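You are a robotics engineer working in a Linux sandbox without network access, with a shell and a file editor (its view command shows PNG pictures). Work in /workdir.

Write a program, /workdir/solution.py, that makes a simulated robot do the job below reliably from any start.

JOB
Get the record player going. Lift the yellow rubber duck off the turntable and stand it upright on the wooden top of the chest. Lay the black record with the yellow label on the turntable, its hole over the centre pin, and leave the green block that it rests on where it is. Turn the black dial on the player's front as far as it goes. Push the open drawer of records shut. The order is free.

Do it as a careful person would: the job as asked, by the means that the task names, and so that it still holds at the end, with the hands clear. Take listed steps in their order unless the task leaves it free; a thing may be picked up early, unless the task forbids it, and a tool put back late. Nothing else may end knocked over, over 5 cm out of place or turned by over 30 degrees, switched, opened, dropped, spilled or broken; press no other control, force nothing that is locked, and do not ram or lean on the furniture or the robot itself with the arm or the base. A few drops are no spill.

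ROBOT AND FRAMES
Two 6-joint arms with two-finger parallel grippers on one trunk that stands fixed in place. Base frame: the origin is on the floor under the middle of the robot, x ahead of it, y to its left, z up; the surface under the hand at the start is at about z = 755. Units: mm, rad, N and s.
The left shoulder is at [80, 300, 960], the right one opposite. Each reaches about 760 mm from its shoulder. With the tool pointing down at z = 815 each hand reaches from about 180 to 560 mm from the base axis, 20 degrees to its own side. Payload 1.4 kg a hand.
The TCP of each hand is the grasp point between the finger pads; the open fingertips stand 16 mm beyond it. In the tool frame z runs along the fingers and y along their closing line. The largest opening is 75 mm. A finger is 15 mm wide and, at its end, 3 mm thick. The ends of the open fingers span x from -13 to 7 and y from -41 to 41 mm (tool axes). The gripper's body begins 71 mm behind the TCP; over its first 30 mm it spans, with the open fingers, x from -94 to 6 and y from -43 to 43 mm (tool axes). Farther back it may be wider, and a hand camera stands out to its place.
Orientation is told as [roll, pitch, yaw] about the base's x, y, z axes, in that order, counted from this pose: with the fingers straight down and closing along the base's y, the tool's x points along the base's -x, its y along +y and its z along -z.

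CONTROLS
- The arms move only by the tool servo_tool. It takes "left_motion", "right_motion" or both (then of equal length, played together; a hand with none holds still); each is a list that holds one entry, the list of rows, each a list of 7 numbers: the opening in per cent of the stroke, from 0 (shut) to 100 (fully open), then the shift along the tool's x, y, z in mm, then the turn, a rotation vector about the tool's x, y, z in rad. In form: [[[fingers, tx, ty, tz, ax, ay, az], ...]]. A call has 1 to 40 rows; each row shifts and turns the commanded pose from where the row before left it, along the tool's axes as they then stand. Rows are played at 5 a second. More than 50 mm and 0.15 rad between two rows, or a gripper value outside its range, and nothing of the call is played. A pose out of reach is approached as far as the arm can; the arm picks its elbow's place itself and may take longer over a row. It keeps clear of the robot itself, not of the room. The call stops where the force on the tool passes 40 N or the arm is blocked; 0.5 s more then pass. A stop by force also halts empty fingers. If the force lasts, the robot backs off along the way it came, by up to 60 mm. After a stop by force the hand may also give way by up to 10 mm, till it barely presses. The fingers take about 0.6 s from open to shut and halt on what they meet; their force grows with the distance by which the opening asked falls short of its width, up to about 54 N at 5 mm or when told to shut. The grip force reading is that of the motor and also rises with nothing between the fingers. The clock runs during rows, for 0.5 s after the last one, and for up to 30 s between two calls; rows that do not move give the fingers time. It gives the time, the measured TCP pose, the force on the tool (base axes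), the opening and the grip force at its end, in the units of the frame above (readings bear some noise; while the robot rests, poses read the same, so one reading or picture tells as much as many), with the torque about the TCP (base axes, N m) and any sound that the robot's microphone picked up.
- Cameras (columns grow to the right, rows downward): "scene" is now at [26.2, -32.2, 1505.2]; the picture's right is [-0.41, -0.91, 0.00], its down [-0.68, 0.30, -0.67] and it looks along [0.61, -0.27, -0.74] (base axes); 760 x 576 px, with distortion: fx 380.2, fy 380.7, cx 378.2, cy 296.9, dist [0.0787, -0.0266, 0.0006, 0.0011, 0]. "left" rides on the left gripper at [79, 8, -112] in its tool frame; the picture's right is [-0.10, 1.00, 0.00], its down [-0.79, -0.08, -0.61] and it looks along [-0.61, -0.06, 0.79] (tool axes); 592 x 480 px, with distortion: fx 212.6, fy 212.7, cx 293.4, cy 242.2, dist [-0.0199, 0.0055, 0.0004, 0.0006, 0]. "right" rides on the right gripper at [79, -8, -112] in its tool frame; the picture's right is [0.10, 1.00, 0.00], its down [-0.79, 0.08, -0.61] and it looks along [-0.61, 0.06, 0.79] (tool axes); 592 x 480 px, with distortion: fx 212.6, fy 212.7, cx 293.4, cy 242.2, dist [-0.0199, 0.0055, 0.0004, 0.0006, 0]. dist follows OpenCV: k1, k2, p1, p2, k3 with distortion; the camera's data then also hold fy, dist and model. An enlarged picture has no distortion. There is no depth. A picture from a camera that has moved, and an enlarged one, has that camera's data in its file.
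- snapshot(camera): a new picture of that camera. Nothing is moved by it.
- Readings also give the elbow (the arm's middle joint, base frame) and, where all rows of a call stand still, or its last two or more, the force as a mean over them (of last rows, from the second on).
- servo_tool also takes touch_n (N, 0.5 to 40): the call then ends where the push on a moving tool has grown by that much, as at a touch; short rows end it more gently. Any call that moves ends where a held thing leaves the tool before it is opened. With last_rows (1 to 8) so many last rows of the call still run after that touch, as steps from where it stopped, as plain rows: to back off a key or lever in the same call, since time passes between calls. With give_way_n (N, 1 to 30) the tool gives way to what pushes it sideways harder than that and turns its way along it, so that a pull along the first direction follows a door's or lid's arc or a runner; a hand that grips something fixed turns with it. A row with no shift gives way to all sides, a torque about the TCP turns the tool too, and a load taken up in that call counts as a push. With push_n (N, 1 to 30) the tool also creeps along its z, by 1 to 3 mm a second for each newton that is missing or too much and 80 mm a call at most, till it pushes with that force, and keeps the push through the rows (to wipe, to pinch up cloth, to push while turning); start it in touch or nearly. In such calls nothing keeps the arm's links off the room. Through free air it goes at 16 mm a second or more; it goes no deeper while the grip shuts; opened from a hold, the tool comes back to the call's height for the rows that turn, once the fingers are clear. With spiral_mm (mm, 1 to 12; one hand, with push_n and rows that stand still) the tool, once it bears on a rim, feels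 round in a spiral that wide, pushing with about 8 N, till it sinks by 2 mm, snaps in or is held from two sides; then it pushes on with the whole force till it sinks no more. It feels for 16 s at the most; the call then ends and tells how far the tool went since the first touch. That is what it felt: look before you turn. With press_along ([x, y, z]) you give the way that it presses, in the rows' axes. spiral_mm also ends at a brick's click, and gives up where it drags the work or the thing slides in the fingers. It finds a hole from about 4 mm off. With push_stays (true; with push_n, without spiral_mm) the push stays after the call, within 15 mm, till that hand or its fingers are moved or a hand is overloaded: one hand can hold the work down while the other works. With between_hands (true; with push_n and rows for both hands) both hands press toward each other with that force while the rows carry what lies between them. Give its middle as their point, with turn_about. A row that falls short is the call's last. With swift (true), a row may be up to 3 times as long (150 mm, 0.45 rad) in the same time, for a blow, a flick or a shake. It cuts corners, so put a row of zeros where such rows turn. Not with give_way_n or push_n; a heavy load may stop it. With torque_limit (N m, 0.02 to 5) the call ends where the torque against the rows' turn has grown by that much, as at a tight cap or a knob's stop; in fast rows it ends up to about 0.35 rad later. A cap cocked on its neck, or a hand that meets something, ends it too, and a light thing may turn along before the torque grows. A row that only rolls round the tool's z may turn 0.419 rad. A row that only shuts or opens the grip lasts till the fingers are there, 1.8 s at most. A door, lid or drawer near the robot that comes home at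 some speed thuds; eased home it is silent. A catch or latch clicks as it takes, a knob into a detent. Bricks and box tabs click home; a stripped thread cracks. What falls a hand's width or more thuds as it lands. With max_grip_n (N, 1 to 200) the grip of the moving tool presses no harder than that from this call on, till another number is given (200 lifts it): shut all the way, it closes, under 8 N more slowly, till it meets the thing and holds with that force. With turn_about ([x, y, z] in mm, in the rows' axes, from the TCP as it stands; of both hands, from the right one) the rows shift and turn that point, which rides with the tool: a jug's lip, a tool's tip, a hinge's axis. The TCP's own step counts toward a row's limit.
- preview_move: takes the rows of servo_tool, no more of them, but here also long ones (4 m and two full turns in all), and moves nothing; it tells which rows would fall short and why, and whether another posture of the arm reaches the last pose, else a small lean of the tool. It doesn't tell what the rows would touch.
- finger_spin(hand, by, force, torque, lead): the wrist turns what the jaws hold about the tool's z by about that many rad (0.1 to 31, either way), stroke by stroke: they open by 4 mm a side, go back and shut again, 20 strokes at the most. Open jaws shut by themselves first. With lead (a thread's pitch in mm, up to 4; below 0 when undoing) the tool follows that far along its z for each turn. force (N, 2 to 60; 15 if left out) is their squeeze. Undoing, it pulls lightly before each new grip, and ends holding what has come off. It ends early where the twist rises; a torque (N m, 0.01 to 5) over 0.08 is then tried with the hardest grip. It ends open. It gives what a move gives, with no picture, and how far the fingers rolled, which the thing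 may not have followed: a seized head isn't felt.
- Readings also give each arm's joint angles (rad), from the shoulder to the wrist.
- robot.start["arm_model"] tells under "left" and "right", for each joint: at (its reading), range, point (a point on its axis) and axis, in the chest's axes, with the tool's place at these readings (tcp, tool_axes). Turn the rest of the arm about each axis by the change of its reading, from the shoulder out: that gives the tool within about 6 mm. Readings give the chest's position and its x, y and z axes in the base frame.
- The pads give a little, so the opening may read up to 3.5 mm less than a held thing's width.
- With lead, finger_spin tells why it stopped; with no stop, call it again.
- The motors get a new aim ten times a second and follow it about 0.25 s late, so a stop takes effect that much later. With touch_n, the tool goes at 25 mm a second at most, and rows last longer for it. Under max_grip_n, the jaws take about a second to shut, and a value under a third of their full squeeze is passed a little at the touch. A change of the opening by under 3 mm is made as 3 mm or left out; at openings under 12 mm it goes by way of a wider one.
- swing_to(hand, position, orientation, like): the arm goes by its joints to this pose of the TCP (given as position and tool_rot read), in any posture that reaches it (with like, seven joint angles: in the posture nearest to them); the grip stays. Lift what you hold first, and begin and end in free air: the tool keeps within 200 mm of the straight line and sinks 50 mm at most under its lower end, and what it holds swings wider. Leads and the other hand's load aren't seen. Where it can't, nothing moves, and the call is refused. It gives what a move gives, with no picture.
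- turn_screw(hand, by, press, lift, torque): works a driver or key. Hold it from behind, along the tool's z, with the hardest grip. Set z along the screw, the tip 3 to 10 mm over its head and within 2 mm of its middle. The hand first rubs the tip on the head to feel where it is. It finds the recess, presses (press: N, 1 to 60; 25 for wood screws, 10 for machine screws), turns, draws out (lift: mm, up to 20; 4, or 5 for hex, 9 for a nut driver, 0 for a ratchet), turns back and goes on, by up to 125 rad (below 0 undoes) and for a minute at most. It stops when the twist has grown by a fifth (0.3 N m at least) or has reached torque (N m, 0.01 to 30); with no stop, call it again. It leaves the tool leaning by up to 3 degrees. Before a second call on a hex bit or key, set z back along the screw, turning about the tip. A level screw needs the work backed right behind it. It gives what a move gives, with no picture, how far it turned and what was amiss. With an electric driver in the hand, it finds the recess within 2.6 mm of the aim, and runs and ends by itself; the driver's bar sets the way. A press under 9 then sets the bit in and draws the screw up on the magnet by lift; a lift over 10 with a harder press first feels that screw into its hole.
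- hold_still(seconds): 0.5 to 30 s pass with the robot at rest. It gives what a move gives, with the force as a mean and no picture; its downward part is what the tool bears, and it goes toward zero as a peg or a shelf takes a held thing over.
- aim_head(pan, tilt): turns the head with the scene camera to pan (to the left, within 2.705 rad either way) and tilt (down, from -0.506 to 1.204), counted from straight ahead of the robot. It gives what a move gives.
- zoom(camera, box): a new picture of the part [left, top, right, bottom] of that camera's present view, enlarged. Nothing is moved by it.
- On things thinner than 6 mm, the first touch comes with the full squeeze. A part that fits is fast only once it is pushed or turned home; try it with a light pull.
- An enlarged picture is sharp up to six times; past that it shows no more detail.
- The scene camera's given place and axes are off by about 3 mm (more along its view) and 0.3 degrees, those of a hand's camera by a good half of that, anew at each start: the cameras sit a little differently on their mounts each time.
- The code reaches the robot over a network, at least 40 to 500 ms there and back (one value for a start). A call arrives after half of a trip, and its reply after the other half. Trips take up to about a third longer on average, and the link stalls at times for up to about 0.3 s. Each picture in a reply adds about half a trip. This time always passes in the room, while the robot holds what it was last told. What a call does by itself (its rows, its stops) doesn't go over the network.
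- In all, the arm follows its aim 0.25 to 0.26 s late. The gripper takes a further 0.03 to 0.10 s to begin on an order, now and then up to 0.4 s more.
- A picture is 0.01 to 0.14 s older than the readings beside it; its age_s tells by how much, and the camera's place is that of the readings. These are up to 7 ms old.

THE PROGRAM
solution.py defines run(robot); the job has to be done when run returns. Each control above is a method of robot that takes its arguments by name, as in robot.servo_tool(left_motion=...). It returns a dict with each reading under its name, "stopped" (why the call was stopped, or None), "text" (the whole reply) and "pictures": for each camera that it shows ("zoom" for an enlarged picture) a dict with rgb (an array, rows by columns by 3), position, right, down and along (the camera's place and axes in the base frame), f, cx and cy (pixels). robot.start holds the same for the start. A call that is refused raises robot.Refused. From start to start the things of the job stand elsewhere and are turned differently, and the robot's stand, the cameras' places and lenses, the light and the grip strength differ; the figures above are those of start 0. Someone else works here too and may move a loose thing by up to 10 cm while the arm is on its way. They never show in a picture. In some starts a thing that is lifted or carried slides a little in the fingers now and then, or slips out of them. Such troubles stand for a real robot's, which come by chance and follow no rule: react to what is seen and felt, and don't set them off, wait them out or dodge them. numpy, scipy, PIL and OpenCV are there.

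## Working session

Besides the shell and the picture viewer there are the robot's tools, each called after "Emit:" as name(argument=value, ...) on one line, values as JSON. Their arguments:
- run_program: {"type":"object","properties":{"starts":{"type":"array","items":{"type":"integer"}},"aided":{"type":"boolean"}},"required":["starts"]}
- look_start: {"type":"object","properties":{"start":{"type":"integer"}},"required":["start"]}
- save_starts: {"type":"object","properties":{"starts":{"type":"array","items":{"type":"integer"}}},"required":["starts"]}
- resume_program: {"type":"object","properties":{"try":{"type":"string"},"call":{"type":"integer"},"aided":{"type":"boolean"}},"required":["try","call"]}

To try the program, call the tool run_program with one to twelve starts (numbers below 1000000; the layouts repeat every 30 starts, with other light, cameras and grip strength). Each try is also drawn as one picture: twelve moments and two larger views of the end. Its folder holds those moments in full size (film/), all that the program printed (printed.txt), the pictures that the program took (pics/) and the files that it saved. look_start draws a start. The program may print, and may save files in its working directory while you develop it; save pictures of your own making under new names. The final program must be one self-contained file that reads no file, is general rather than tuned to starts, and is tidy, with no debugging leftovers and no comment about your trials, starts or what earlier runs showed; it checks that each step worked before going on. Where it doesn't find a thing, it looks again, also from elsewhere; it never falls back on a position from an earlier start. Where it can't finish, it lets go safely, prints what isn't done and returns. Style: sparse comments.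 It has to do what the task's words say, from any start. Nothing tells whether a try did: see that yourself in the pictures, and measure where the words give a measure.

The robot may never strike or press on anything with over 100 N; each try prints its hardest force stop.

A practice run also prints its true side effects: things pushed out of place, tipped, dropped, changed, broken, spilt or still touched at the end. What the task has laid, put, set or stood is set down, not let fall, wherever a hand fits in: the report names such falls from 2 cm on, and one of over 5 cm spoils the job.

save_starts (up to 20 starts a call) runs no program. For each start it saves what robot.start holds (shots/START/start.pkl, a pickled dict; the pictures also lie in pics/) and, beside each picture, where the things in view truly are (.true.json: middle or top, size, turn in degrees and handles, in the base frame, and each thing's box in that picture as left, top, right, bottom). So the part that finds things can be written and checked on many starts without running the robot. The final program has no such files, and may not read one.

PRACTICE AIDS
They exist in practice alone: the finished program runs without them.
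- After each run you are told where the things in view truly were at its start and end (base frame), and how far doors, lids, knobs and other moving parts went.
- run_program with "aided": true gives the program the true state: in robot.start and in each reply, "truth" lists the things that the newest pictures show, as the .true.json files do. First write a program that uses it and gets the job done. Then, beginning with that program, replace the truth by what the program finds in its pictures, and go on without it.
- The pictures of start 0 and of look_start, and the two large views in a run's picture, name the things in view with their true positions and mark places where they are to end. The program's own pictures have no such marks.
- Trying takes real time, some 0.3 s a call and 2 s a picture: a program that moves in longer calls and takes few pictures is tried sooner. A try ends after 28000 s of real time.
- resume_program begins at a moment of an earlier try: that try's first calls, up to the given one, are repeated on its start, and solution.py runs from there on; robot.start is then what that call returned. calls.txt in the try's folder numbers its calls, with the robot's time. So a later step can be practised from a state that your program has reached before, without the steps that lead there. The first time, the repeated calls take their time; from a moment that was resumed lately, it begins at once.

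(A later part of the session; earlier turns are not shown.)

Emit:
run_program(starts=[14,26], aided=true)

```text
start 14: the program ran to its end; ended at 333 s after 172 calls; force stops 0; side effects: rubber duck tipped; rubber duck was dropped, not set down; picture: runs/019_start14/film.png
truly, at the start (base frame, mm): rubber duck middle [761.0, -158.0, 881.0], turned -177.0 degrees; valse record middle [440.0, -324.0, 820.0], turned -46.0 degrees; turntable top [726.0, -130.0, 843.0], turned -136.0 degrees; record player dial middle [520.0, -126.0, 799.0], turned to 0.0 degrees (shut 0.0, open 60.0); records drawer middle [674.0, -97.0, 631.0], slid to 70.0 (shut 0.0, open 299.0); block of soap middle [440.0, -324.0, 789.0], turned -46.0 degrees; tone arm middle [636.0, -260.0, 874.0], turned to -13.6 degrees (shut -14.0, open 0.0); tone arm pivot middle [674.0, -299.0, 858.0], turned to 0.0 degrees (shut 0.0, open 36.0); cards drawer middle [413.0, -448.0, 631.0], slid to 0.0 (shut 0.0, open 299.0); record player middle [697.0, -158.0, 802.0], turned -136.0 degrees; turntable middle [726.0, -130.0, 838.0], turned to 0.0 degrees (shut 0.0, open 360.0); record player cord middle [741.0, -406.0, 776.0]; tango record middle [572.0, -128.0, 595.0], turned -38.0 degrees; java record middle [704.0, -265.0, 595.0], turned 150.0 degrees; maps drawer middle [413.0, -448.0, 479.0], slid to 0.0 (shut 0.0, open 299.0)
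truly, at the end (base frame, mm): rubber duck middle [594.0, -170.0, 868.0], turned -114.0 degrees; music chest top top [601.0, -332.0, 760.0], turned -136.0 degrees; valse record middle [725.0, -129.0, 844.0], turned -33.0 degrees; turntable top [726.0, -130.0, 843.0], turned -136.0 degrees; record player dial middle [520.0, -126.0, 799.0], turned to 0.0 degrees (shut 0.0, open 60.0); records drawer middle [723.0, -147.0, 631.0], slid to -0.0 (shut 0.0, open 299.0); tone arm middle [636.0, -260.0, 874.0], turned to -13.9 degrees (shut -14.0, open 0.0); tone arm pivot middle [674.0, -299.0, 858.0], turned to 0.0 degrees (shut 0.0, open 36.0); block of soap middle [440.0, -324.0, 789.0], turned -46.0 degrees; record player plug middle [752.0, -487.0, 859.0], turned -136.0 degrees; record player middle [697.0, -158.0, 802.0], turned -136.0 degrees; turntable middle [726.0, -130.0, 838.0], turned to -0.1 degrees (shut 0.0, open 360.0); record player cord middle [741.0, -406.0, 776.0]; cards drawer middle [413.0, -448.0, 631.0], slid to 0.0 (shut 0.0, open 299.0)
truly, parts that move: record player dial turns from 0 (shut) to 60 (open) degrees: 0 at the start, 0 to 0 on the way, 0 at the end; records drawer slides from 0 (shut) to 299 (open) mm: 70 at the start, -0 to 70 on the way, -0 at the end; tone arm turns from -14 (shut) to 0 (open) degrees: -13.6 at the start, -14 to -13.6 on the way, -13.9 at the end; tone arm pivot turns from 0 (shut) to 36 (open) degrees: 0 at the start, 0 to 0 on the way, 0 at the end; cards drawer slides from 0 (shut) to 299 (open) mm: 0 at the start, 0 to 0 on the way, 0 at the end; turntable turns from 0 (shut) to 360 (open) degrees: 0 at the start, -0.1 to 0.8 on the way, -0.1 at the end; maps drawer slides from 0 (shut) to 299 (open) mm: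 0 at the start, 0 to 0 on the way, 0 at the end; candles drawer slides from 0 (shut) to 299 (open) mm: 0 at the start, 0 to 0 on the way, 0 at the end
Hitch: test.
Hitch: the duck slipped out of the fingers.
Hitch: the duck is not where it was.
Hitch: the duck is not where it was.
Hitch: the duck is not where it was.
Not done: the duck is not stood on the chest.

start 26: the program ran to its end; ended at 179 s after 77 calls; force stops 0; side effects: none; picture: runs/019_start26/film.png
truly, at the start (base frame, mm): rubber duck middle [711.0, -88.0, 876.0], turned 101.0 degrees; valse record middle [452.0, -332.0, 815.0], turned -44.0 degrees; turntable top [730.0, -127.0, 838.0], turned -134.0 degrees; record player dial middle [524.0, -132.0, 794.0], turned to 0.0 degrees (shut 0.0, open 60.0); records drawer middle [678.0, -97.0, 626.0], slid to 70.0 (shut 0.0, open 299.0); block of soap middle [452.0, -332.0, 784.0], turned -44.0 degrees; tone arm middle [645.0, -261.0, 868.0], turned to -13.6 degrees (shut -14.0, open 0.0); tone arm pivot middle [685.0, -298.0, 853.0], turned to 0.0 degrees (shut 0.0, open 36.0); cards drawer middle [430.0, -458.0, 626.0], slid to 0.0 (shut 0.0, open 299.0); record player middle [702.0, -156.0, 796.0], turned -134.0 degrees; turntable middle [730.0, -127.0, 833.0], turned to -0.0 degrees (shut 0.0, open 360.0); tango record middle [576.0, -132.0, 589.0], turned -36.0 degrees; record player plug middle [769.0, -483.0, 854.0], turned -134.0 degrees; java record middle [713.0, -264.0, 589.0], turned 152.0 degrees; maps drawer middle [430.0, -458.0, 474.0], slid to 0.0 (shut 0.0, open 299.0)
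truly, at the end (base frame, mm): rubber duck middle [626.0, -478.0, 792.0], turned 102.0 degrees; music chest top top [613.0, -334.0, 754.0], turned -134.0 degrees; valse record middle [429.0, -319.0, 815.0], turned -106.0 degrees; turntable top [730.0, -127.0, 838.0], turned -134.0 degrees; record player dial middle [524.0, -132.0, 794.0], turned to 0.0 degrees (shut 0.0, open 60.0); records drawer middle [728.0, -145.0, 626.0], slid to -0.0 (shut 0.0, open 299.0); block of soap middle [452.0, -332.0, 784.0], turned -44.0 degrees; cards drawer middle [430.0, -458.0, 626.0], slid to 0.0 (shut 0.0, open 299.0); tone arm middle [645.0, -261.0, 868.0], turned to -13.6 degrees (shut -14.0, open 0.0); tone arm pivot middle [685.0, -298.0, 853.0], turned to 0.0 degrees (shut 0.0, open 36.0); record player plug middle [769.0, -483.0, 854.0], turned -134.0 degrees; record player cord middle [756.0, -403.0, 771.0]; maps drawer middle [430.0, -458.0, 474.0], slid to 0.0 (shut 0.0, open 299.0)
truly, parts that move: record player dial turns from 0 (shut) to 60 (open) degrees: 0 at the start, 0 to 0 on the way, 0 at the end; records drawer slides from 0 (shut) to 299 (open) mm: 70 at the start, -0 to 70 on the way, -0 at the end; tone arm turns from -14 (shut) to 0 (open) degrees: -13.6 at the start, -13.6 to -13.6 on the way, -13.6 at the end; tone arm pivot turns from 0 (shut) to 36 (open) degrees: 0 at the start, 0 to 0 on the way, 0 at the end; cards drawer slides from 0 (shut) to 299 (open) mm: 0 at the start, 0 to 0 on the way, 0 at the end; turntable turns from 0 (shut) to 360 (open) degrees: -0 at the start, -0 to 0.1 on the way, 0.1 at the end; maps drawer slides from 0 (shut) to 299 (open) mm: 0 at the start, 0 to 0 on the way, 0 at the end; candles drawer slides from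 0 (shut) to 299 (open) mm: 0 at the start, 0 to 0 on the way, 0 at the end
Hitch: test.
Hitch: test.
Hitch: test.
Hitch: test.
Hitch: test.
Not done: the record is not on the pin.
```

```bash
cd /workdir; ls runs | tail -20; cat runs/019_start14/dev.txt | tail -60; cat runs/019_start14/printed.txt | tail -20
```

```text
016_start15
016_start18
016_start2
016_start21
016_start26
016_start5
017_start10
017_start11
017_start14
017_start18
017_start26
017_start5
018_start10
018_start11
018_start14
018_start18
018_start21
018_start26
019_start14
019_start26
  #151 t298 settle<line<place_record<_fail 1 p [ 11.  -83.3 120. ] F [ 8 -1  0] T [1 5 6] w 1.1 58 q [  60  129   93  -29  252 -132]  
  #152 t298 settle<line<place_record<_fail 1 p [ 11.1 -80.6 122.7] F [ 5 -2 -1] T [2 4 2] w 1.1 59 q [  59  129   91  -27  252 -132]  
  #153 t300 line<place_record<_fail<lay_re 3 p [ 11.1 -84.3 110.7] F [-6 -1  0] T [ -2 -12  -5] w 1.1 58 q [  60  131   92  -29  253 -131]  
  #154 t303 grip<place_record<_fail<lay_re 6 p [ 11.5 -84.2 110.1] F [-1  1  1] T [-1 -9  2] w 38.5 0 q [  60  132   92  -31  253 -132]  
  #155 t305 line<place_record<_fail<lay_re 8 p [  17.3 -128.   106.3] F [-8  1 -4] T [-2 -1  7] w 38.5 0 q [  67  126  103  -32  260 -127]  
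  #156 t306 line<place_record<_fail<lay_re 4 p [  18.5 -138.2  145.1] F [-13   3  -4] T [-1  6  9] w 38.5 0 q [  69  116  107  -24  261 -125]  
  #157 t311 park<survey<attempt 19 p [195.5  46.1 322.5] F [-5  4  0] T [12  2 -7] w 38.5 0 q [  0  30 160  -1 157   0]  
  #158 snapshot scene scan<survey<attempt  TRUE record [ 0 -1 85] y103 t0
  #159 zoom scene scan<survey<attempt 
fit_player 304/320 [0. 0. 0.] [-0. -0.  0.] strain 0 
fit_label 0.12 [344.6 -81.   60.5] n [-0. -0.] 
fit_label 0.19 [345.6 -92.7  89.1] n [-0.  -0.2] 
fit_label 0.16 [335.8 -36.8   1.3] n [-0.1 -0. ] 
fit_label 0.35 [ 348.4 -111.9   98.6] n [-26.1 -30.2] 
fit_label 0.32 [ 93.2 -23.8  61.8] n [ 0.1 -0. ] 
fit_label 0.35 [105.7 -42.2  86.2] n [0.1 0. ] 
fit_label 0.23 [61.7 21.3  0.1] n [ 0.2 -0.1] 
fit_label 0.41 [130.  -70.9 125.5] n [26.4 10. ] 
fit_label 0.90 [-18.5  20.6  61.5] n [ 1.  -0.9] 
fit_label 0.95 [-2.2  0.8 85. ] n [0.2 0. ] 
fit_label 0.51 [-57.7  73.1  -0.1] n [ 0.2 -0.4] 
find_label 0.95 [-2.2  0.8 85. ] n [0.2 0. ] 
  #160 zoom scene spot_record<spot_things<scan<s 
fit_label 0.13 [117.7 -56.5 105.3] n [ 0.3 -0.4] 
fit_label 0.13 [106.8 -41.7  87.4] n [-0.  0.] 
fit_label 0.22 [133.5 -76.7 130.4] n [22.2 10.1] 
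fit_label 0.77 [ 5.1 -6.3 92.7] n [-0.5  0.6] 
fit_label 0.97 [-0.5  0.3 84.8] n [-0.  0.] 
fit_label 0.12 [111.8 -49.3  98.1] n [ 0.1 -0.5] 
fit_label 0.13 [106.6 -41.4  87. ] n [-0.  0.] 
fit_label 0.24 [130.2 -77.2 124.2] n [22.   1.4] 
fit_label 0.97 [-0.6  0.5 84.6] n [-0. -0.] 
fit_label 0.97 [-0.4  0.2 84.9] n [-0.  0.] 
find_label 0.97 [-0.6  0.5 84.6] n [-0. -0.] 
find_duck 0.75 [114.5 -58.6  70.5] 172 
  #161 zoom scene spot_duck<spot_things<scan<sur 
fit_duck 0.55 [116.6 -59.6  70.5] 178 
  #162 t318 park<survey<attempt 16 p [582.2 160.  202.2] F [ 0 -1  2] T [ 0  1 -4] w 38.5 0 q [-75  29 190  -1 158   0]  
  #163 snapshot scene scan<survey<attempt 
  #164 zoom scene scan<survey<attempt 
fit_player 303/322 [0. 0. 0.] [-0. -0.  0.] strain 0 
find_duck 0.75 [114.1 -58.7  70.5] 171 
  #165 zoom scene spot_duck<spot_things<scan<sur 
fit_duck 0.55 [116.8 -59.4  70.5] 177 
  #166 t324 park<survey<attempt 20 p [ 818.1 -100.7  577.6] F [-2  2 -2] T [ 2 -8 -8] w 38.5 0 q [-150  -61  192    0  157   -1]  
  #167 snapshot scene scan<survey<attempt 
  #168 zoom scene scan<survey<attempt 
fit_player 304/320 [0. 0. 0.] [-0.  0.  0.] strain 0 
find_duck 0.76 [114.  -58.3  70.5] 175 
  #169 zoom scene spot_duck<spot_things<scan<sur 
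fit_duck 0.55 [116.4 -59.5  70.5] 178 
  #170 t332 overview<survey<attempt 27 p [271.3  -2.7 260.7] F [ 4 -8 -3] T [12 -2 -7] w 38.5 0 q [-31  47 138  77  86  79]  
  #171 snapshot right sight_player<overview<survey<a 
fit_player 189/215 [-0.6  0.   0.2] [ 0.2 -3.   0.2] strain 2 
learn [ -2   4 -10 -52  -2   7  -2  -1  -2  -4   4  -1  -5   5   1] [ 3.9 -4.7  3.  -0.4  1.5 -0.1] 
find_duck 0.84 [330.8 -58.8   0.2] 255 
  #172 zoom right spot_duck<spot_things<survey<a 
fit_duck 0.85 [331.1 -57.    0.4] 256 
survey duck [331.1 -57.    0.4] 256 record [-0.4  0.1 85. ] n [-0.  0.] drawer 0.0 [7.9s]
Not done: the duck is not stood on the chest.
Hitch: test.
Hitch: the duck slipped out of the fingers.
Hitch: the duck is not where it was.
Hitch: the duck is not where it was.
Hitch: the duck is not where it was.
Not done: the duck is not stood on the chest.
```

```bash
cd /workdir/dev; cat mk.sh; cat hook.py; cat /tmp/cfg.py; cat src/a_arm.py
```

```text
#!/bin/bash
cd /workdir/dev; cat src/a_arm.py src/b_see.py src/c_job.py > main.py; cat main.py "$@" > ../solution.py

# ---- dev only
import pickle as _pk, time as _time, sys as _sys
np.set_printoptions(precision=1,suppress=True,linewidth=220)
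_LOG=[]; _J=[]; _TF=[]; _TR={}
_d=np.degrees
_LAY={('music chest top','top'):(230,58,0),('record player','centre'):(40,0,42.4),('tone arm pivot','centre'):(155,85,99),('record player dial','centre'):(145,-145.7,40),('turntable','top'):(0,0,84),('cards drawer','handles'):(446,-180.6,-124.2)}
def _truth(out):
    if 'truth' not in out: return ''
    T={}
    for t in out['truth']: T.setdefault(t['name'],{}).update(t)
    if not _TF:
        K=[(v,np.ravel(T[n][k])) for (n,k),v in _LAY.items() if k in T.get(n,{})]
        if len(K)<3: return ''
        A=np.array([k[0] for k in K]);B=np.array([k[1] for k in K]); a=A-A.mean(0); b=B-B.mean(0)
        R=turn(UP*np.arctan2((a[:,0]*b[:,1]-a[:,1]*b[:,0]).sum(),(a[:,:2]*b[:,:2]).sum())); _TF.extend([B.mean(0)-R@A.mean(0),R])
    s=''
    for n,t in T.items():
        if n in('rubber duck','valse record','block of soap'): v='%s y%.0f t%s'%(np.round((t['centre']-_TF[0])@_TF[1]).astype(int),(t['yaw']-_d(np.arctan2(_TF[1][1,0],_TF[1][0,0]))+180)%360-180,t['tilt'])
        elif n in('records drawer','record player dial','tone arm pivot','tone arm'): v='%.0f'%t['now']
        else: continue
        if _TR.get(n)!=v: _TR[n]=v; s+=' TRUE %s %s'%(n.split()[-1],v)
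    return s
def _pack(out):
    o=dict(out)
    if o.get('pictures'): o['pictures']={k:dict(p,rgb=cv2.imencode('.png',p['rgb'])[1]) for k,p in o['pictures'].items()}
    return o
class _Spy:
    def __init__(s,r): s.r=r; s.start=r.start; s.Refused=r.Refused; s.n=0; print(_truth(r.start))
    def __getattr__(s,k):
        def f(**kw):
            out=getattr(s.r,k)(**kw); s.n+=1
            fr=_sys._getframe(1); names=[]
            while fr and len(names)<7: names.append(fr.f_code.co_name); fr=fr.f_back
            tag='<'.join(n for n in names if n not in ('send','g','run','_run','follow','trace','<module>','look','enlarge','_run_code','work'))
            a=_J[0].arm
            _LOG.append((k,kw,_pack(out),tag,dict(origin=a.origin,frame=a.frame,error=a.error,doubt=a.doubt,load=a.load,**{n:getattr(_J[0],n) for n in('duck','duck_yaw','record','block','drawer')},eye=_J[0].eye_fit and (_J[0].eye_fit.x,_J[0].eye_fit.pivot))))
            if k=='servo_tool' and 'right_motion' in kw:
                old=a.reply; a.reply=out; p,R=a.pose(); q=a.q; a.reply=old
                print('  #%d t%.0f'%(s.n,out['time_s']),tag[:30],len(kw['right_motion'][0]),'p',p,'F',np.round(np.array(out['right_contact_force'])@a.frame).astype(int),'T',np.round(np.array(out['right_torque'])@a.frame*100).astype(int),'w',out['right_width'],round(out['right_grasp_force']),'q',np.round(q*100).astype(int),out['stopped'] or '',[l for l in out['text'].split('\n') if 'sound' in l.lower() or 'short' in l or 'heard' in l] or '')
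            elif k in('snapshot','zoom'): print('  #%d'%s.n,k,kw['camera'],tag[:30],_truth(out))
            return out
        return f
def _wrap(owner,name,show):
    f=getattr(owner,name,None) if not isinstance(owner,dict) else owner.get(name)
    if f is None: return
    def g(*a,**k):
        t=_time.process_time(); r=f(*a,**k); t=_time.process_time()-t; s=show(a,r)
        if s or t>1: print(name,s,'[%.1fs]'%t if t>1 else '')
        return r
    if isinstance(owner,dict): owner[name]=g
    else: setattr(owner,name,g)
def _ax(R): return 'az %.0f pitch %.0f yz %.1f'%(_d(np.arctan2(R[1,2],R[0,2])),_d(np.arcsin(-R[2,2])),_d(np.arcsin(R[2,1])))
_G=globals()
_wrap(_G,'find_label',lambda a,r:'%.2f %s n %s'%(r[0],r[1],_d(r[2][:2])))
_wrap(_G,'fit_label',lambda a,r:'%.2f %s n %s'%(r[0],r[1],_d(r[2][:2])) if len(a)>3 else '')
_wrap(_G,'find_duck',lambda a,r:'%.2f %s %.0f'%(r[0],r[1],_d(r[2])))
_wrap(_G,'fit_duck',lambda a,r:'%.2f %s %.0f'%(r[0],r[1],_d(r[2])) if a[2][0]!=15 else '')
_wrap(_G,'drawer_gap',lambda a,r:str(r))
_wrap(_G,'dial_angle',lambda a,r:str(r and _d(r)))
_wrap(Arm,'learn',lambda a,r:'%s %s'%(np.round(a[0].error[:15]*1e3).astype(int),a[0].error[15:]))
_wrap(Job,'survey',lambda a,r:'duck %s %.0f record %s n %s drawer %.1f'%(a[0].duck,_d(a[0].duck_yaw),a[0].record,_d(a[0].record_normal[:2]),a[0].drawer))
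_wrap(Job,'sight_duck',lambda a,r:'' if r else 'MOVED')
_wrap(Job,'sight_record',lambda a,r:'' if r else 'MOVED')
_wrap(Job,'sight_hold',lambda a,r:str(a[0].hold))
_wrap(Job,'helpful_turn',lambda a,r:'%.0f'%_d(r))
_wrap(Arm,'anchor',lambda a,r:str(np.round((a[0].q-a[0].aim)*1e3)))

_wrap(Job,'duck_spot',lambda a,r:'%s %s'%(r[0],_ax(r[1])))
_wrap(Job,'plan_record',lambda a,r:'side %.0f bias %.0f %s'%(_d(r[0]),_d(r[1]),_ax(r[4])))
_wrap(Job,'go',lambda a,r:'%s %s'%(a[1],_ax(a[2])))
_wrap(Job,'route',lambda a,r:'')
_wrap(_G,'fit_player',lambda a,f:'' if len(a)>3 else '%.0f/%d %s %s strain %.0f'%(f.support,f.seen,_d(f.x[:3]),f.x[3:],f.strain(f.x)))
_b=Job.best
Job.best=staticmethod(lambda m,w:(print('best',w,'%.0f'%m.max()),_b(m,w))[1])
_i=Job.__init__
def _init(s,r): _i(s,r); _J.append(s)
Job.__init__=_init
_run=run
def run(robot):
    import contextlib
    with open('dev.txt','w') as f, contextlib.redirect_stdout(f):
        try: _run(_Spy(robot))
        finally: _pk.dump((robot.start,_LOG),open('log.pkl','wb'))
    print(''.join(l for l in open('dev.txt') if 'MOVED' in l or l[0].isupper())[:600])
_pl=Job.place_record; _ds=Job.duck_spot; _w=[]
def _which(s):
    return int(abs(s.robot.start['right_position'][0])*10)%2
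def _fail(s):
    if _which(s): raise Hitch('test')
    return _pl(s)
def _fail2(s):
    if not _which(s): raise Hitch('test')
    return _ds(s)
Job.place_record=_fail; Job.duck_spot=_fail2
Job.dial_turned=lambda s:True
"""Gets the record player going: duck off, record on, drawer shut, dial turned.

Work is planned in the player's frame: origin on the chest top under the centre
pin, x to the right seen from the front, y towards the wall, z up (mm).
"""
from collections import Counter
from contextlib import contextmanager, suppress

import cv2
import numpy as np
from scipy.ndimage import binary_closing, binary_fill_holes, gaussian_filter1d
from scipy.optimize import least_squares
from scipy.spatial.transform import Rotation as Rot

rad = np.radians
EYE = np.eye(3)
RIGHT, BACK, UP = EYE


class Hitch(Exception):
    """A step did not go as planned."""


class Snag(Hitch):
    """The arm was held up where it now stands."""


def unit(v):
    return v / np.linalg.norm(v, axis=-1, keepdims=True)


def turn(vector):
    return Rot.from_rotvec(vector).as_matrix()


def tilted(normal):
    """The shortest turn that takes UP to normal."""
    return turn(np.cross(UP, normal) / np.sinc(np.arccos(np.clip(normal[2], -1, 1)) / np.pi))


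def bearing(v):
    return np.arctan2(v[..., 1], v[..., 0])


def angle_between(a, b):
    return Rot.from_matrix(np.swapaxes(a, -1, -2) @ b).magnitude()


def blend(p, axes, goal, goal_axes, parts):
    swing = Rot.from_matrix(goal_axes @ axes.T).as_rotvec()
    return p + np.outer(parts, goal - p), turn(np.outer(parts, swing)) @ axes


def variances(*sigmas):
    return np.diag(np.square(sigmas, dtype=float))


def combinations(*values):
    return [g.ravel() for g in np.meshgrid(*values, indexing='ij')]


def sweep_of(first, last, step):
    return rad(np.arange(first, last + step / 2, step))


def tool_axes(heading, pitch, roll):
    """Fingers along heading, pitched down; at roll 0 the camera hangs underneath."""
    heading, pitch, roll = np.broadcast_arrays(heading, pitch, roll)
    z = np.stack([np.cos(heading) * np.cos(pitch), np.sin(heading) * np.cos(pitch), -np.sin(pitch)], -1)
    level = np.stack([-np.sin(heading), np.cos(heading), 0 * heading], -1)
    x = np.cos(roll)[..., None] * np.cross(level, z) + np.sin(roll)[..., None] * level
    return np.stack([x, np.cross(z, x), z], -1)


# ---------------------------------------------------------------- arms

SIDE = {'left': 1., 'right': -1.}
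LOW = np.array([-2.583, -1.536, 0.035, -1.536, 0.035, -2.059])
HIGH = np.array([3.019, 2.059, 3.054, 1.536, 3.107, 2.059])
FRICTION = np.array([0.005, 0.011, 0.008, 0.006, 0.008, 0.006])
DOUBT = np.r_[.012, .012, .012, .07, .035, .07, np.repeat([.004, .006, .006], 3), 14, 14, 9, 2.5, 2.5, 2.5]
PASSING = np.repeat([0, 0, 1, 1, 0, 0, 1], 3)
UPPER, FORE, BEND = 264., np.hypot(245, 60), np.arctan2(60, 245)
WRIST, HAND, OFFSET, STROKE = 74., 166.3, 44., 75.
CAMERA = np.array([79., -8., -112.])


def forward(side, q):
    """TCP, tool axes and the points along the arm, in the base frame."""
    a = -side * q[..., 0]
    out = np.stack([np.cos(a), np.sin(a), 0 * a], -1)

    def dipped(t):
        return np.cos(t)[..., None] * out - np.sin(t)[..., None] * UP

    fore = q[..., 1] + q[..., 2] - np.pi / 2
    pitch = fore + q[..., 3]
    shoulder = np.array([60, 300 * side, 960]) + 20 * out
    elbow = shoulder + UPPER * dipped(q[..., 1] - np.pi / 2)
    hump = elbow + 60 * dipped(fore - np.pi / 2)
    knuckle = hump + 245 * dipped(fore)
    wrist = knuckle + WRIST * dipped(pitch)
    yaw, roll = side * (q[..., 4:5] - np.pi / 2), -side * q[..., 5:6]
    under = dipped(pitch + np.pi / 2)
    z = np.cos(yaw) * dipped(pitch) + np.sin(yaw) * np.cross(UP, out)
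    x = np.cos(roll) * under + np.sin(roll) * np.cross(z, under)
    axes = np.stack([x, np.cross(z, x), z], -1)
    return wrist + HAND * z + OFFSET * x, axes, (shoulder, elbow, hump, knuckle, wrist, under)


def inverse(side, p, axes):
    """Joint angles for a pose, and the reach that is left over."""
    x, z = axes[..., 0], axes[..., 2]
    wrist = p - HAND * z - OFFSET * x - [60, 300 * side, 960]
    a = bearing(wrist)
    out = np.stack([np.cos(a), np.sin(a), 0 * a], -1)
    yaw = np.arcsin(np.clip((z * np.cross(UP, out)).sum(-1), -1, 1))
    pitch = np.arctan2(-z[..., 2], (z * out).sum(-1))
    ahead = (wrist * out).sum(-1) - 20 - WRIST * np.cos(pitch)
    above = wrist[..., 2] + WRIST * np.sin(pitch)
    span = np.hypot(ahead, above)
    bend = np.arccos(np.clip((span ** 2 - UPPER ** 2 - FORE ** 2) / (2 * UPPER * FORE), -1, 1))
    lean = np.arctan2(ahead, above) - np.arctan2(FORE * np.sin(bend), UPPER + FORE * np.cos(bend))
    under = -np.sin(pitch)[..., None] * out - np.cos(pitch)[..., None] * UP
    roll = np.arctan2((x * np.cross(z, under)).sum(-1), (x * under).sum(-1))
    q = [-side * a, lean, bend + BEND, pitch - lean - bend - BEND + np.pi / 2, np.pi / 2 + side * yaw, -side * roll]
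    return np.stack(q, -1), UPPER + FORE - span


def joint_margin(q):
    return np.minimum(q - LOW, HIGH - q).min(-1)


def allowed(q):
    """Keeps the joints in range and the elbow on its side of full stretch."""
    return np.clip(q, LOW + 0.004 + [0, 0, BEND, 0, 0, 0], HIGH - 0.004)


def gripper_balls(side, width):
    """Rows of x, y, z, radius in tool axes, and 1 for what is meant to touch things."""
    balls = [(-OFFSET, 0, z, 30, 0) for z in (-105, -125, -145, -166)]
    balls += [(-86, 0, -105, 14, 0), (79, 8 * side, -121, 17, 0)]
    balls += [(x, 8 * side, -131, 8, 0) for x in (5, 30, 55)]
    for s in (1, -1):
        for z, back, thick in ((12, -7, 3), (-8, -22, 5), (-28, -43, 9), (-45, -63, 17), (-62, -88, 25)):
            balls += [(x, s * (width + thick) / 2, z, thick / 2, z > -30) for x in np.linspace(back, 5, 2 - back // 30)]
        balls += [(x, s * 37, z, 6, 0) for x in (-89, -59, -29, 1) for z in (-76, -87)]
    return np.array(balls, float)


class Arm:
    """Takes and gives true poses in the player's frame.

    error is a Kalman estimate of what the readings miss: lasting joint offsets, passing ones
    that change with the posture, a lasting turn and shift of the whole arm, and a passing shift.
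    """

    def __init__(self, robot, name):
        self.robot, self.name, self.side = robot, name, SIDE[name]
        self.reply = robot.start
        self.origin, self.frame = np.zeros(3), EYE
        self.error, self.doubt = np.zeros(len(DOUBT)), np.diag(DOUBT ** 2)
        self.aim = self.q
        self.opening = STROKE
        self.load = None
        self.heard = ''

    @property
    def q(self):
        return np.array(self.reply[self.name + '_joint angles'])[[0, 1, 3, 4, 5, 6]]

    @property
    def width(self):
        return self.reply[self.name + '_width']

    @property
    def squeeze(self):
        return self.reply[self.name + '_grasp_force']

    @property
    def force(self):
        return np.array(self.reply[self.name + '_contact_force']) @ self.frame

    @property
    def shoulder(self):
        return (np.array([60, 300 * self.side, 960]) - self.origin) @ self.frame

    def pose(self, q=None, error=None):
        e = self.error if error is None else error
        p, axes, _ = forward(self.side, (self.q if q is None else q) + e[:6] + e[6:12])
        frame = self.frame @ turn(e[12:15])
        return (p - self.origin) @ frame + e[15:18] + e[18:], frame.T @ axes

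    def solve(self, p, axes):
        e = self.error
        frame = self.frame @ turn(e[12:15])
        q, slack = inverse(self.side, self.origin + (p - e[15:18] - e[18:]) @ frame.T, frame @ axes)
        return q - e[:6] - e[6:12], slack

    def sensitivity(self, q):
        """How each error turns and shifts the hand's camera."""
        p, axes = self.pose(q)
        columns = []
        for step in 1e-4 * np.eye(len(DOUBT)):
            moved, turned = self.pose(q, self.error + step)
            swing = Rot.from_matrix(turned @ np.swapaxes(axes, -1, -2)).as_rotvec()
            columns.append(np.concatenate([swing, moved - p + (turned - axes) @ CAMERA], -1))
        return 1e4 * np.stack(columns, -1)

    def spread(self, q):
        effect = self.sensitivity(q)
        return effect @ self.doubt @ np.swapaxes(effect, -1, -2) + variances(.002, .002, .002, .7, .7, .7)

    def learn(self, correction, information):
        """Takes in a turn and shift of the hand's camera that was fitted with spread as its prior."""
        spread = self.spread(self.q)
        gain = self.doubt @ self.sensitivity(self.q).T @ np.linalg.inv(spread)
        self.error = self.error + gain @ correction
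        self.doubt = self.doubt - gain @ (spread - np.linalg.inv(information + np.linalg.inv(spread))) @ gain.T

    def fade(self, travel):
        keep = np.exp(-travel * PASSING / 1.2)
        self.error = self.error * keep
        self.doubt = self.doubt * np.outer(keep, keep) + np.diag((1 - keep ** 2) * DOUBT ** 2)

    def balls(self, q, opening=None, load=None, whole=False):
        """Centres, radii and touch flags of balls that cover the arm and its load."""
        p, axes = self.pose(q)
        shoulder, elbow, hump, knuckle, wrist, under = forward(self.side, q)[2]
        hand = gripper_balls(self.side, max(self.opening, self.width) if opening is None else opening)
        load = self.load if load is None else load
        if load is not None:
            hand = np.vstack([hand, np.c_[load, np.ones(len(load))]])
        links = [(wrist - 38 * under, 36), (wrist - 62 * under, 42), ((wrist + knuckle) / 2, 38)]
        links += [(knuckle + (hump - knuckle) * t, 40) for t in (0, .2, .4, .6)]
        if whole:
            links += [(elbow + (shoulder - elbow) * t, 55) for t in np.linspace(0, 1, 7)]
            links += [(hump, 58), (hump + (knuckle - hump) * .2, 52)]
        centres = p[..., None, :] + hand[:, :3] @ np.swapaxes(axes, -1, -2)
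        joints = (np.stack([c for c, _ in links], -2) - self.origin) @ self.frame + self.error[15:18]
        return (np.concatenate([centres, joints], -2), np.r_[hand[:, 3], [r for _, r in links]],
                np.r_[hand[:, 4], np.zeros(len(links))] > 0)

    def send(self, aims, openings=None, **options):
        """Plays rows through the given joint aims; returns why they were stopped, if they were."""
        p, axes, _ = forward(self.side, np.array([self.aim, *aims]))
        openings = [self.opening] * len(aims) if openings is None else openings
        rows = [np.r_[100 * w / STROKE, a.T @ d, Rot.from_matrix(a.T @ b).as_rotvec()].tolist()
                for w, d, a, b in zip(openings, np.diff(p, axis=0), axes, axes[1:])]
        before = self.q
        try:
            self.reply = self.robot.servo_tool(**{self.name + '_motion': [rows]}, **options)
        except self.robot.Refused as refusal:
            raise Hitch(f'a move was refused: {refusal}')
        self.fade(np.linalg.norm(self.q - before))
        self.heard += str(self.reply.get('heard', ''))
        stopped = self.reply['stopped']
        self.aim = self.q if stopped else aims[-1]
        if stopped and 'left the tool' in stopped and self.load is not None:
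            raise Hitch('the hand has lost its load')
        if not stopped and 'out of reach' in self.reply['text']:
            stopped = 'short of its pose'
            self.anchor()
        return stopped

    def anchor(self):
        """Rows are relative, so a command that has gone astray is set to the pose that is read."""
        self.aim = self.q
        position, orientation, like = ([float(v) for v in self.reply[f'{self.name}_{key}']]
                                       for key in ('position', 'tool_rot', 'joint angles'))
        with suppress(self.robot.Refused):
            self.reply = self.robot.swing_to(hand=self.name, position=position, orientation=orientation, like=like)

    def grip(self, opening, rows=1, **options):
        self.opening = opening
        for count in (rows, rows, 1):
            openings = np.linspace(np.clip(self.width, 0, STROKE), opening, count + 1)[1:]
            if not self.send([self.aim] * count, openings, **options):
                break

    def between(self, start, goal, step):
        p, axes, _ = forward(self.side, np.linspace(start, goal, 9))
        length = 8 * np.linalg.norm(np.diff(p, axis=0), axis=1).max()
        sweep = 8 * angle_between(axes[:-1], axes[1:]).max()
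        count = int(max(length, 300 * sweep, 250 * np.abs(goal - start).max()) / step) + 1
        return list(np.linspace(start, goal, count + 1)[1:])

    def follow(self, path, step=30., may_stop=False, **options):
        """Goes through joint waypoints, leading each joint by its friction."""
        last, aims = self.q, [self.aim]
        lead = np.clip(self.aim - last, -FRICTION, FRICTION)
        for goal in path:
            for q in self.between(last, goal, step):
                lead = np.clip(lead + 2 * (q - last), -FRICTION, FRICTION)
                aims += self.between(aims[-1], allowed(q + lead), 42)
                last = q
        for i in range(1, len(aims), 40):
            stopped = self.send(aims[i:i + 40], **options)
            if stopped and not may_stop:
                raise Snag(f'the {self.name} arm was {stopped}')
            if stopped:
                return stopped

    def settle(self, p, axes, within):
        """Leads the joints that friction has left short, but never so far that the hand would press hard."""
        for _ in range(4):
            now, now_axes = self.pose()
            if np.linalg.norm(now - p) + 60 * angle_between(now_axes, axes) < within:
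                break
            goal = allowed(self.solve(p, axes)[0])
            way, lead = np.sign(goal - self.q), self.aim - self.q
            needed = np.clip(way * lead, 0.6 * FRICTION, 2.5 * FRICTION)
            aim = np.where(np.abs(goal - self.q) > 0.0015, goal + way * needed, self.aim)
            stopped = self.send(self.between(self.aim, allowed(aim), 10))
            if stopped:
                raise Snag(f'the {self.name} arm was {stopped}')
        if np.linalg.norm(self.pose()[0] - p) > within + 7:
            self.anchor()
            raise Snag(f'the {self.name} hand did not get to its place')

    def trace(self, p, axes, step, **options):
        path, slack = self.solve(p, axes)
        if slack[-1] < -15 or joint_margin(path[-1]) < -0.08:
            raise Hitch('a pose is out of reach')
        path = allowed(path)
        if np.abs(np.diff(np.vstack([self.q, path]), axis=0)).max() > 0.6:
            path = path[-1:]
        return self.follow(path, step * 1.2, **options)

    def line(self, goal, goal_axes=None, step=15., within=None, **options):
        p, axes = self.pose()
        goal_axes = axes if goal_axes is None else goal_axes
        count = int(max(np.linalg.norm(goal - p), 300 * angle_between(axes, goal_axes)) / step) + 1
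        stopped = self.trace(*blend(p, axes, goal, goal_axes, np.linspace(0, 1, count + 1)[1:]), step, **options)
        if within and not stopped:
            self.settle(goal, goal_axes, within)
        return stopped

    def urge(self, shift, step=4.):
        """Shifts the command, not the hand: in touch, this presses harder."""
        p, axes = self.pose(self.aim)
        return self.send(self.between(self.aim, allowed(self.solve(p + shift, axes)[0]), step))
```

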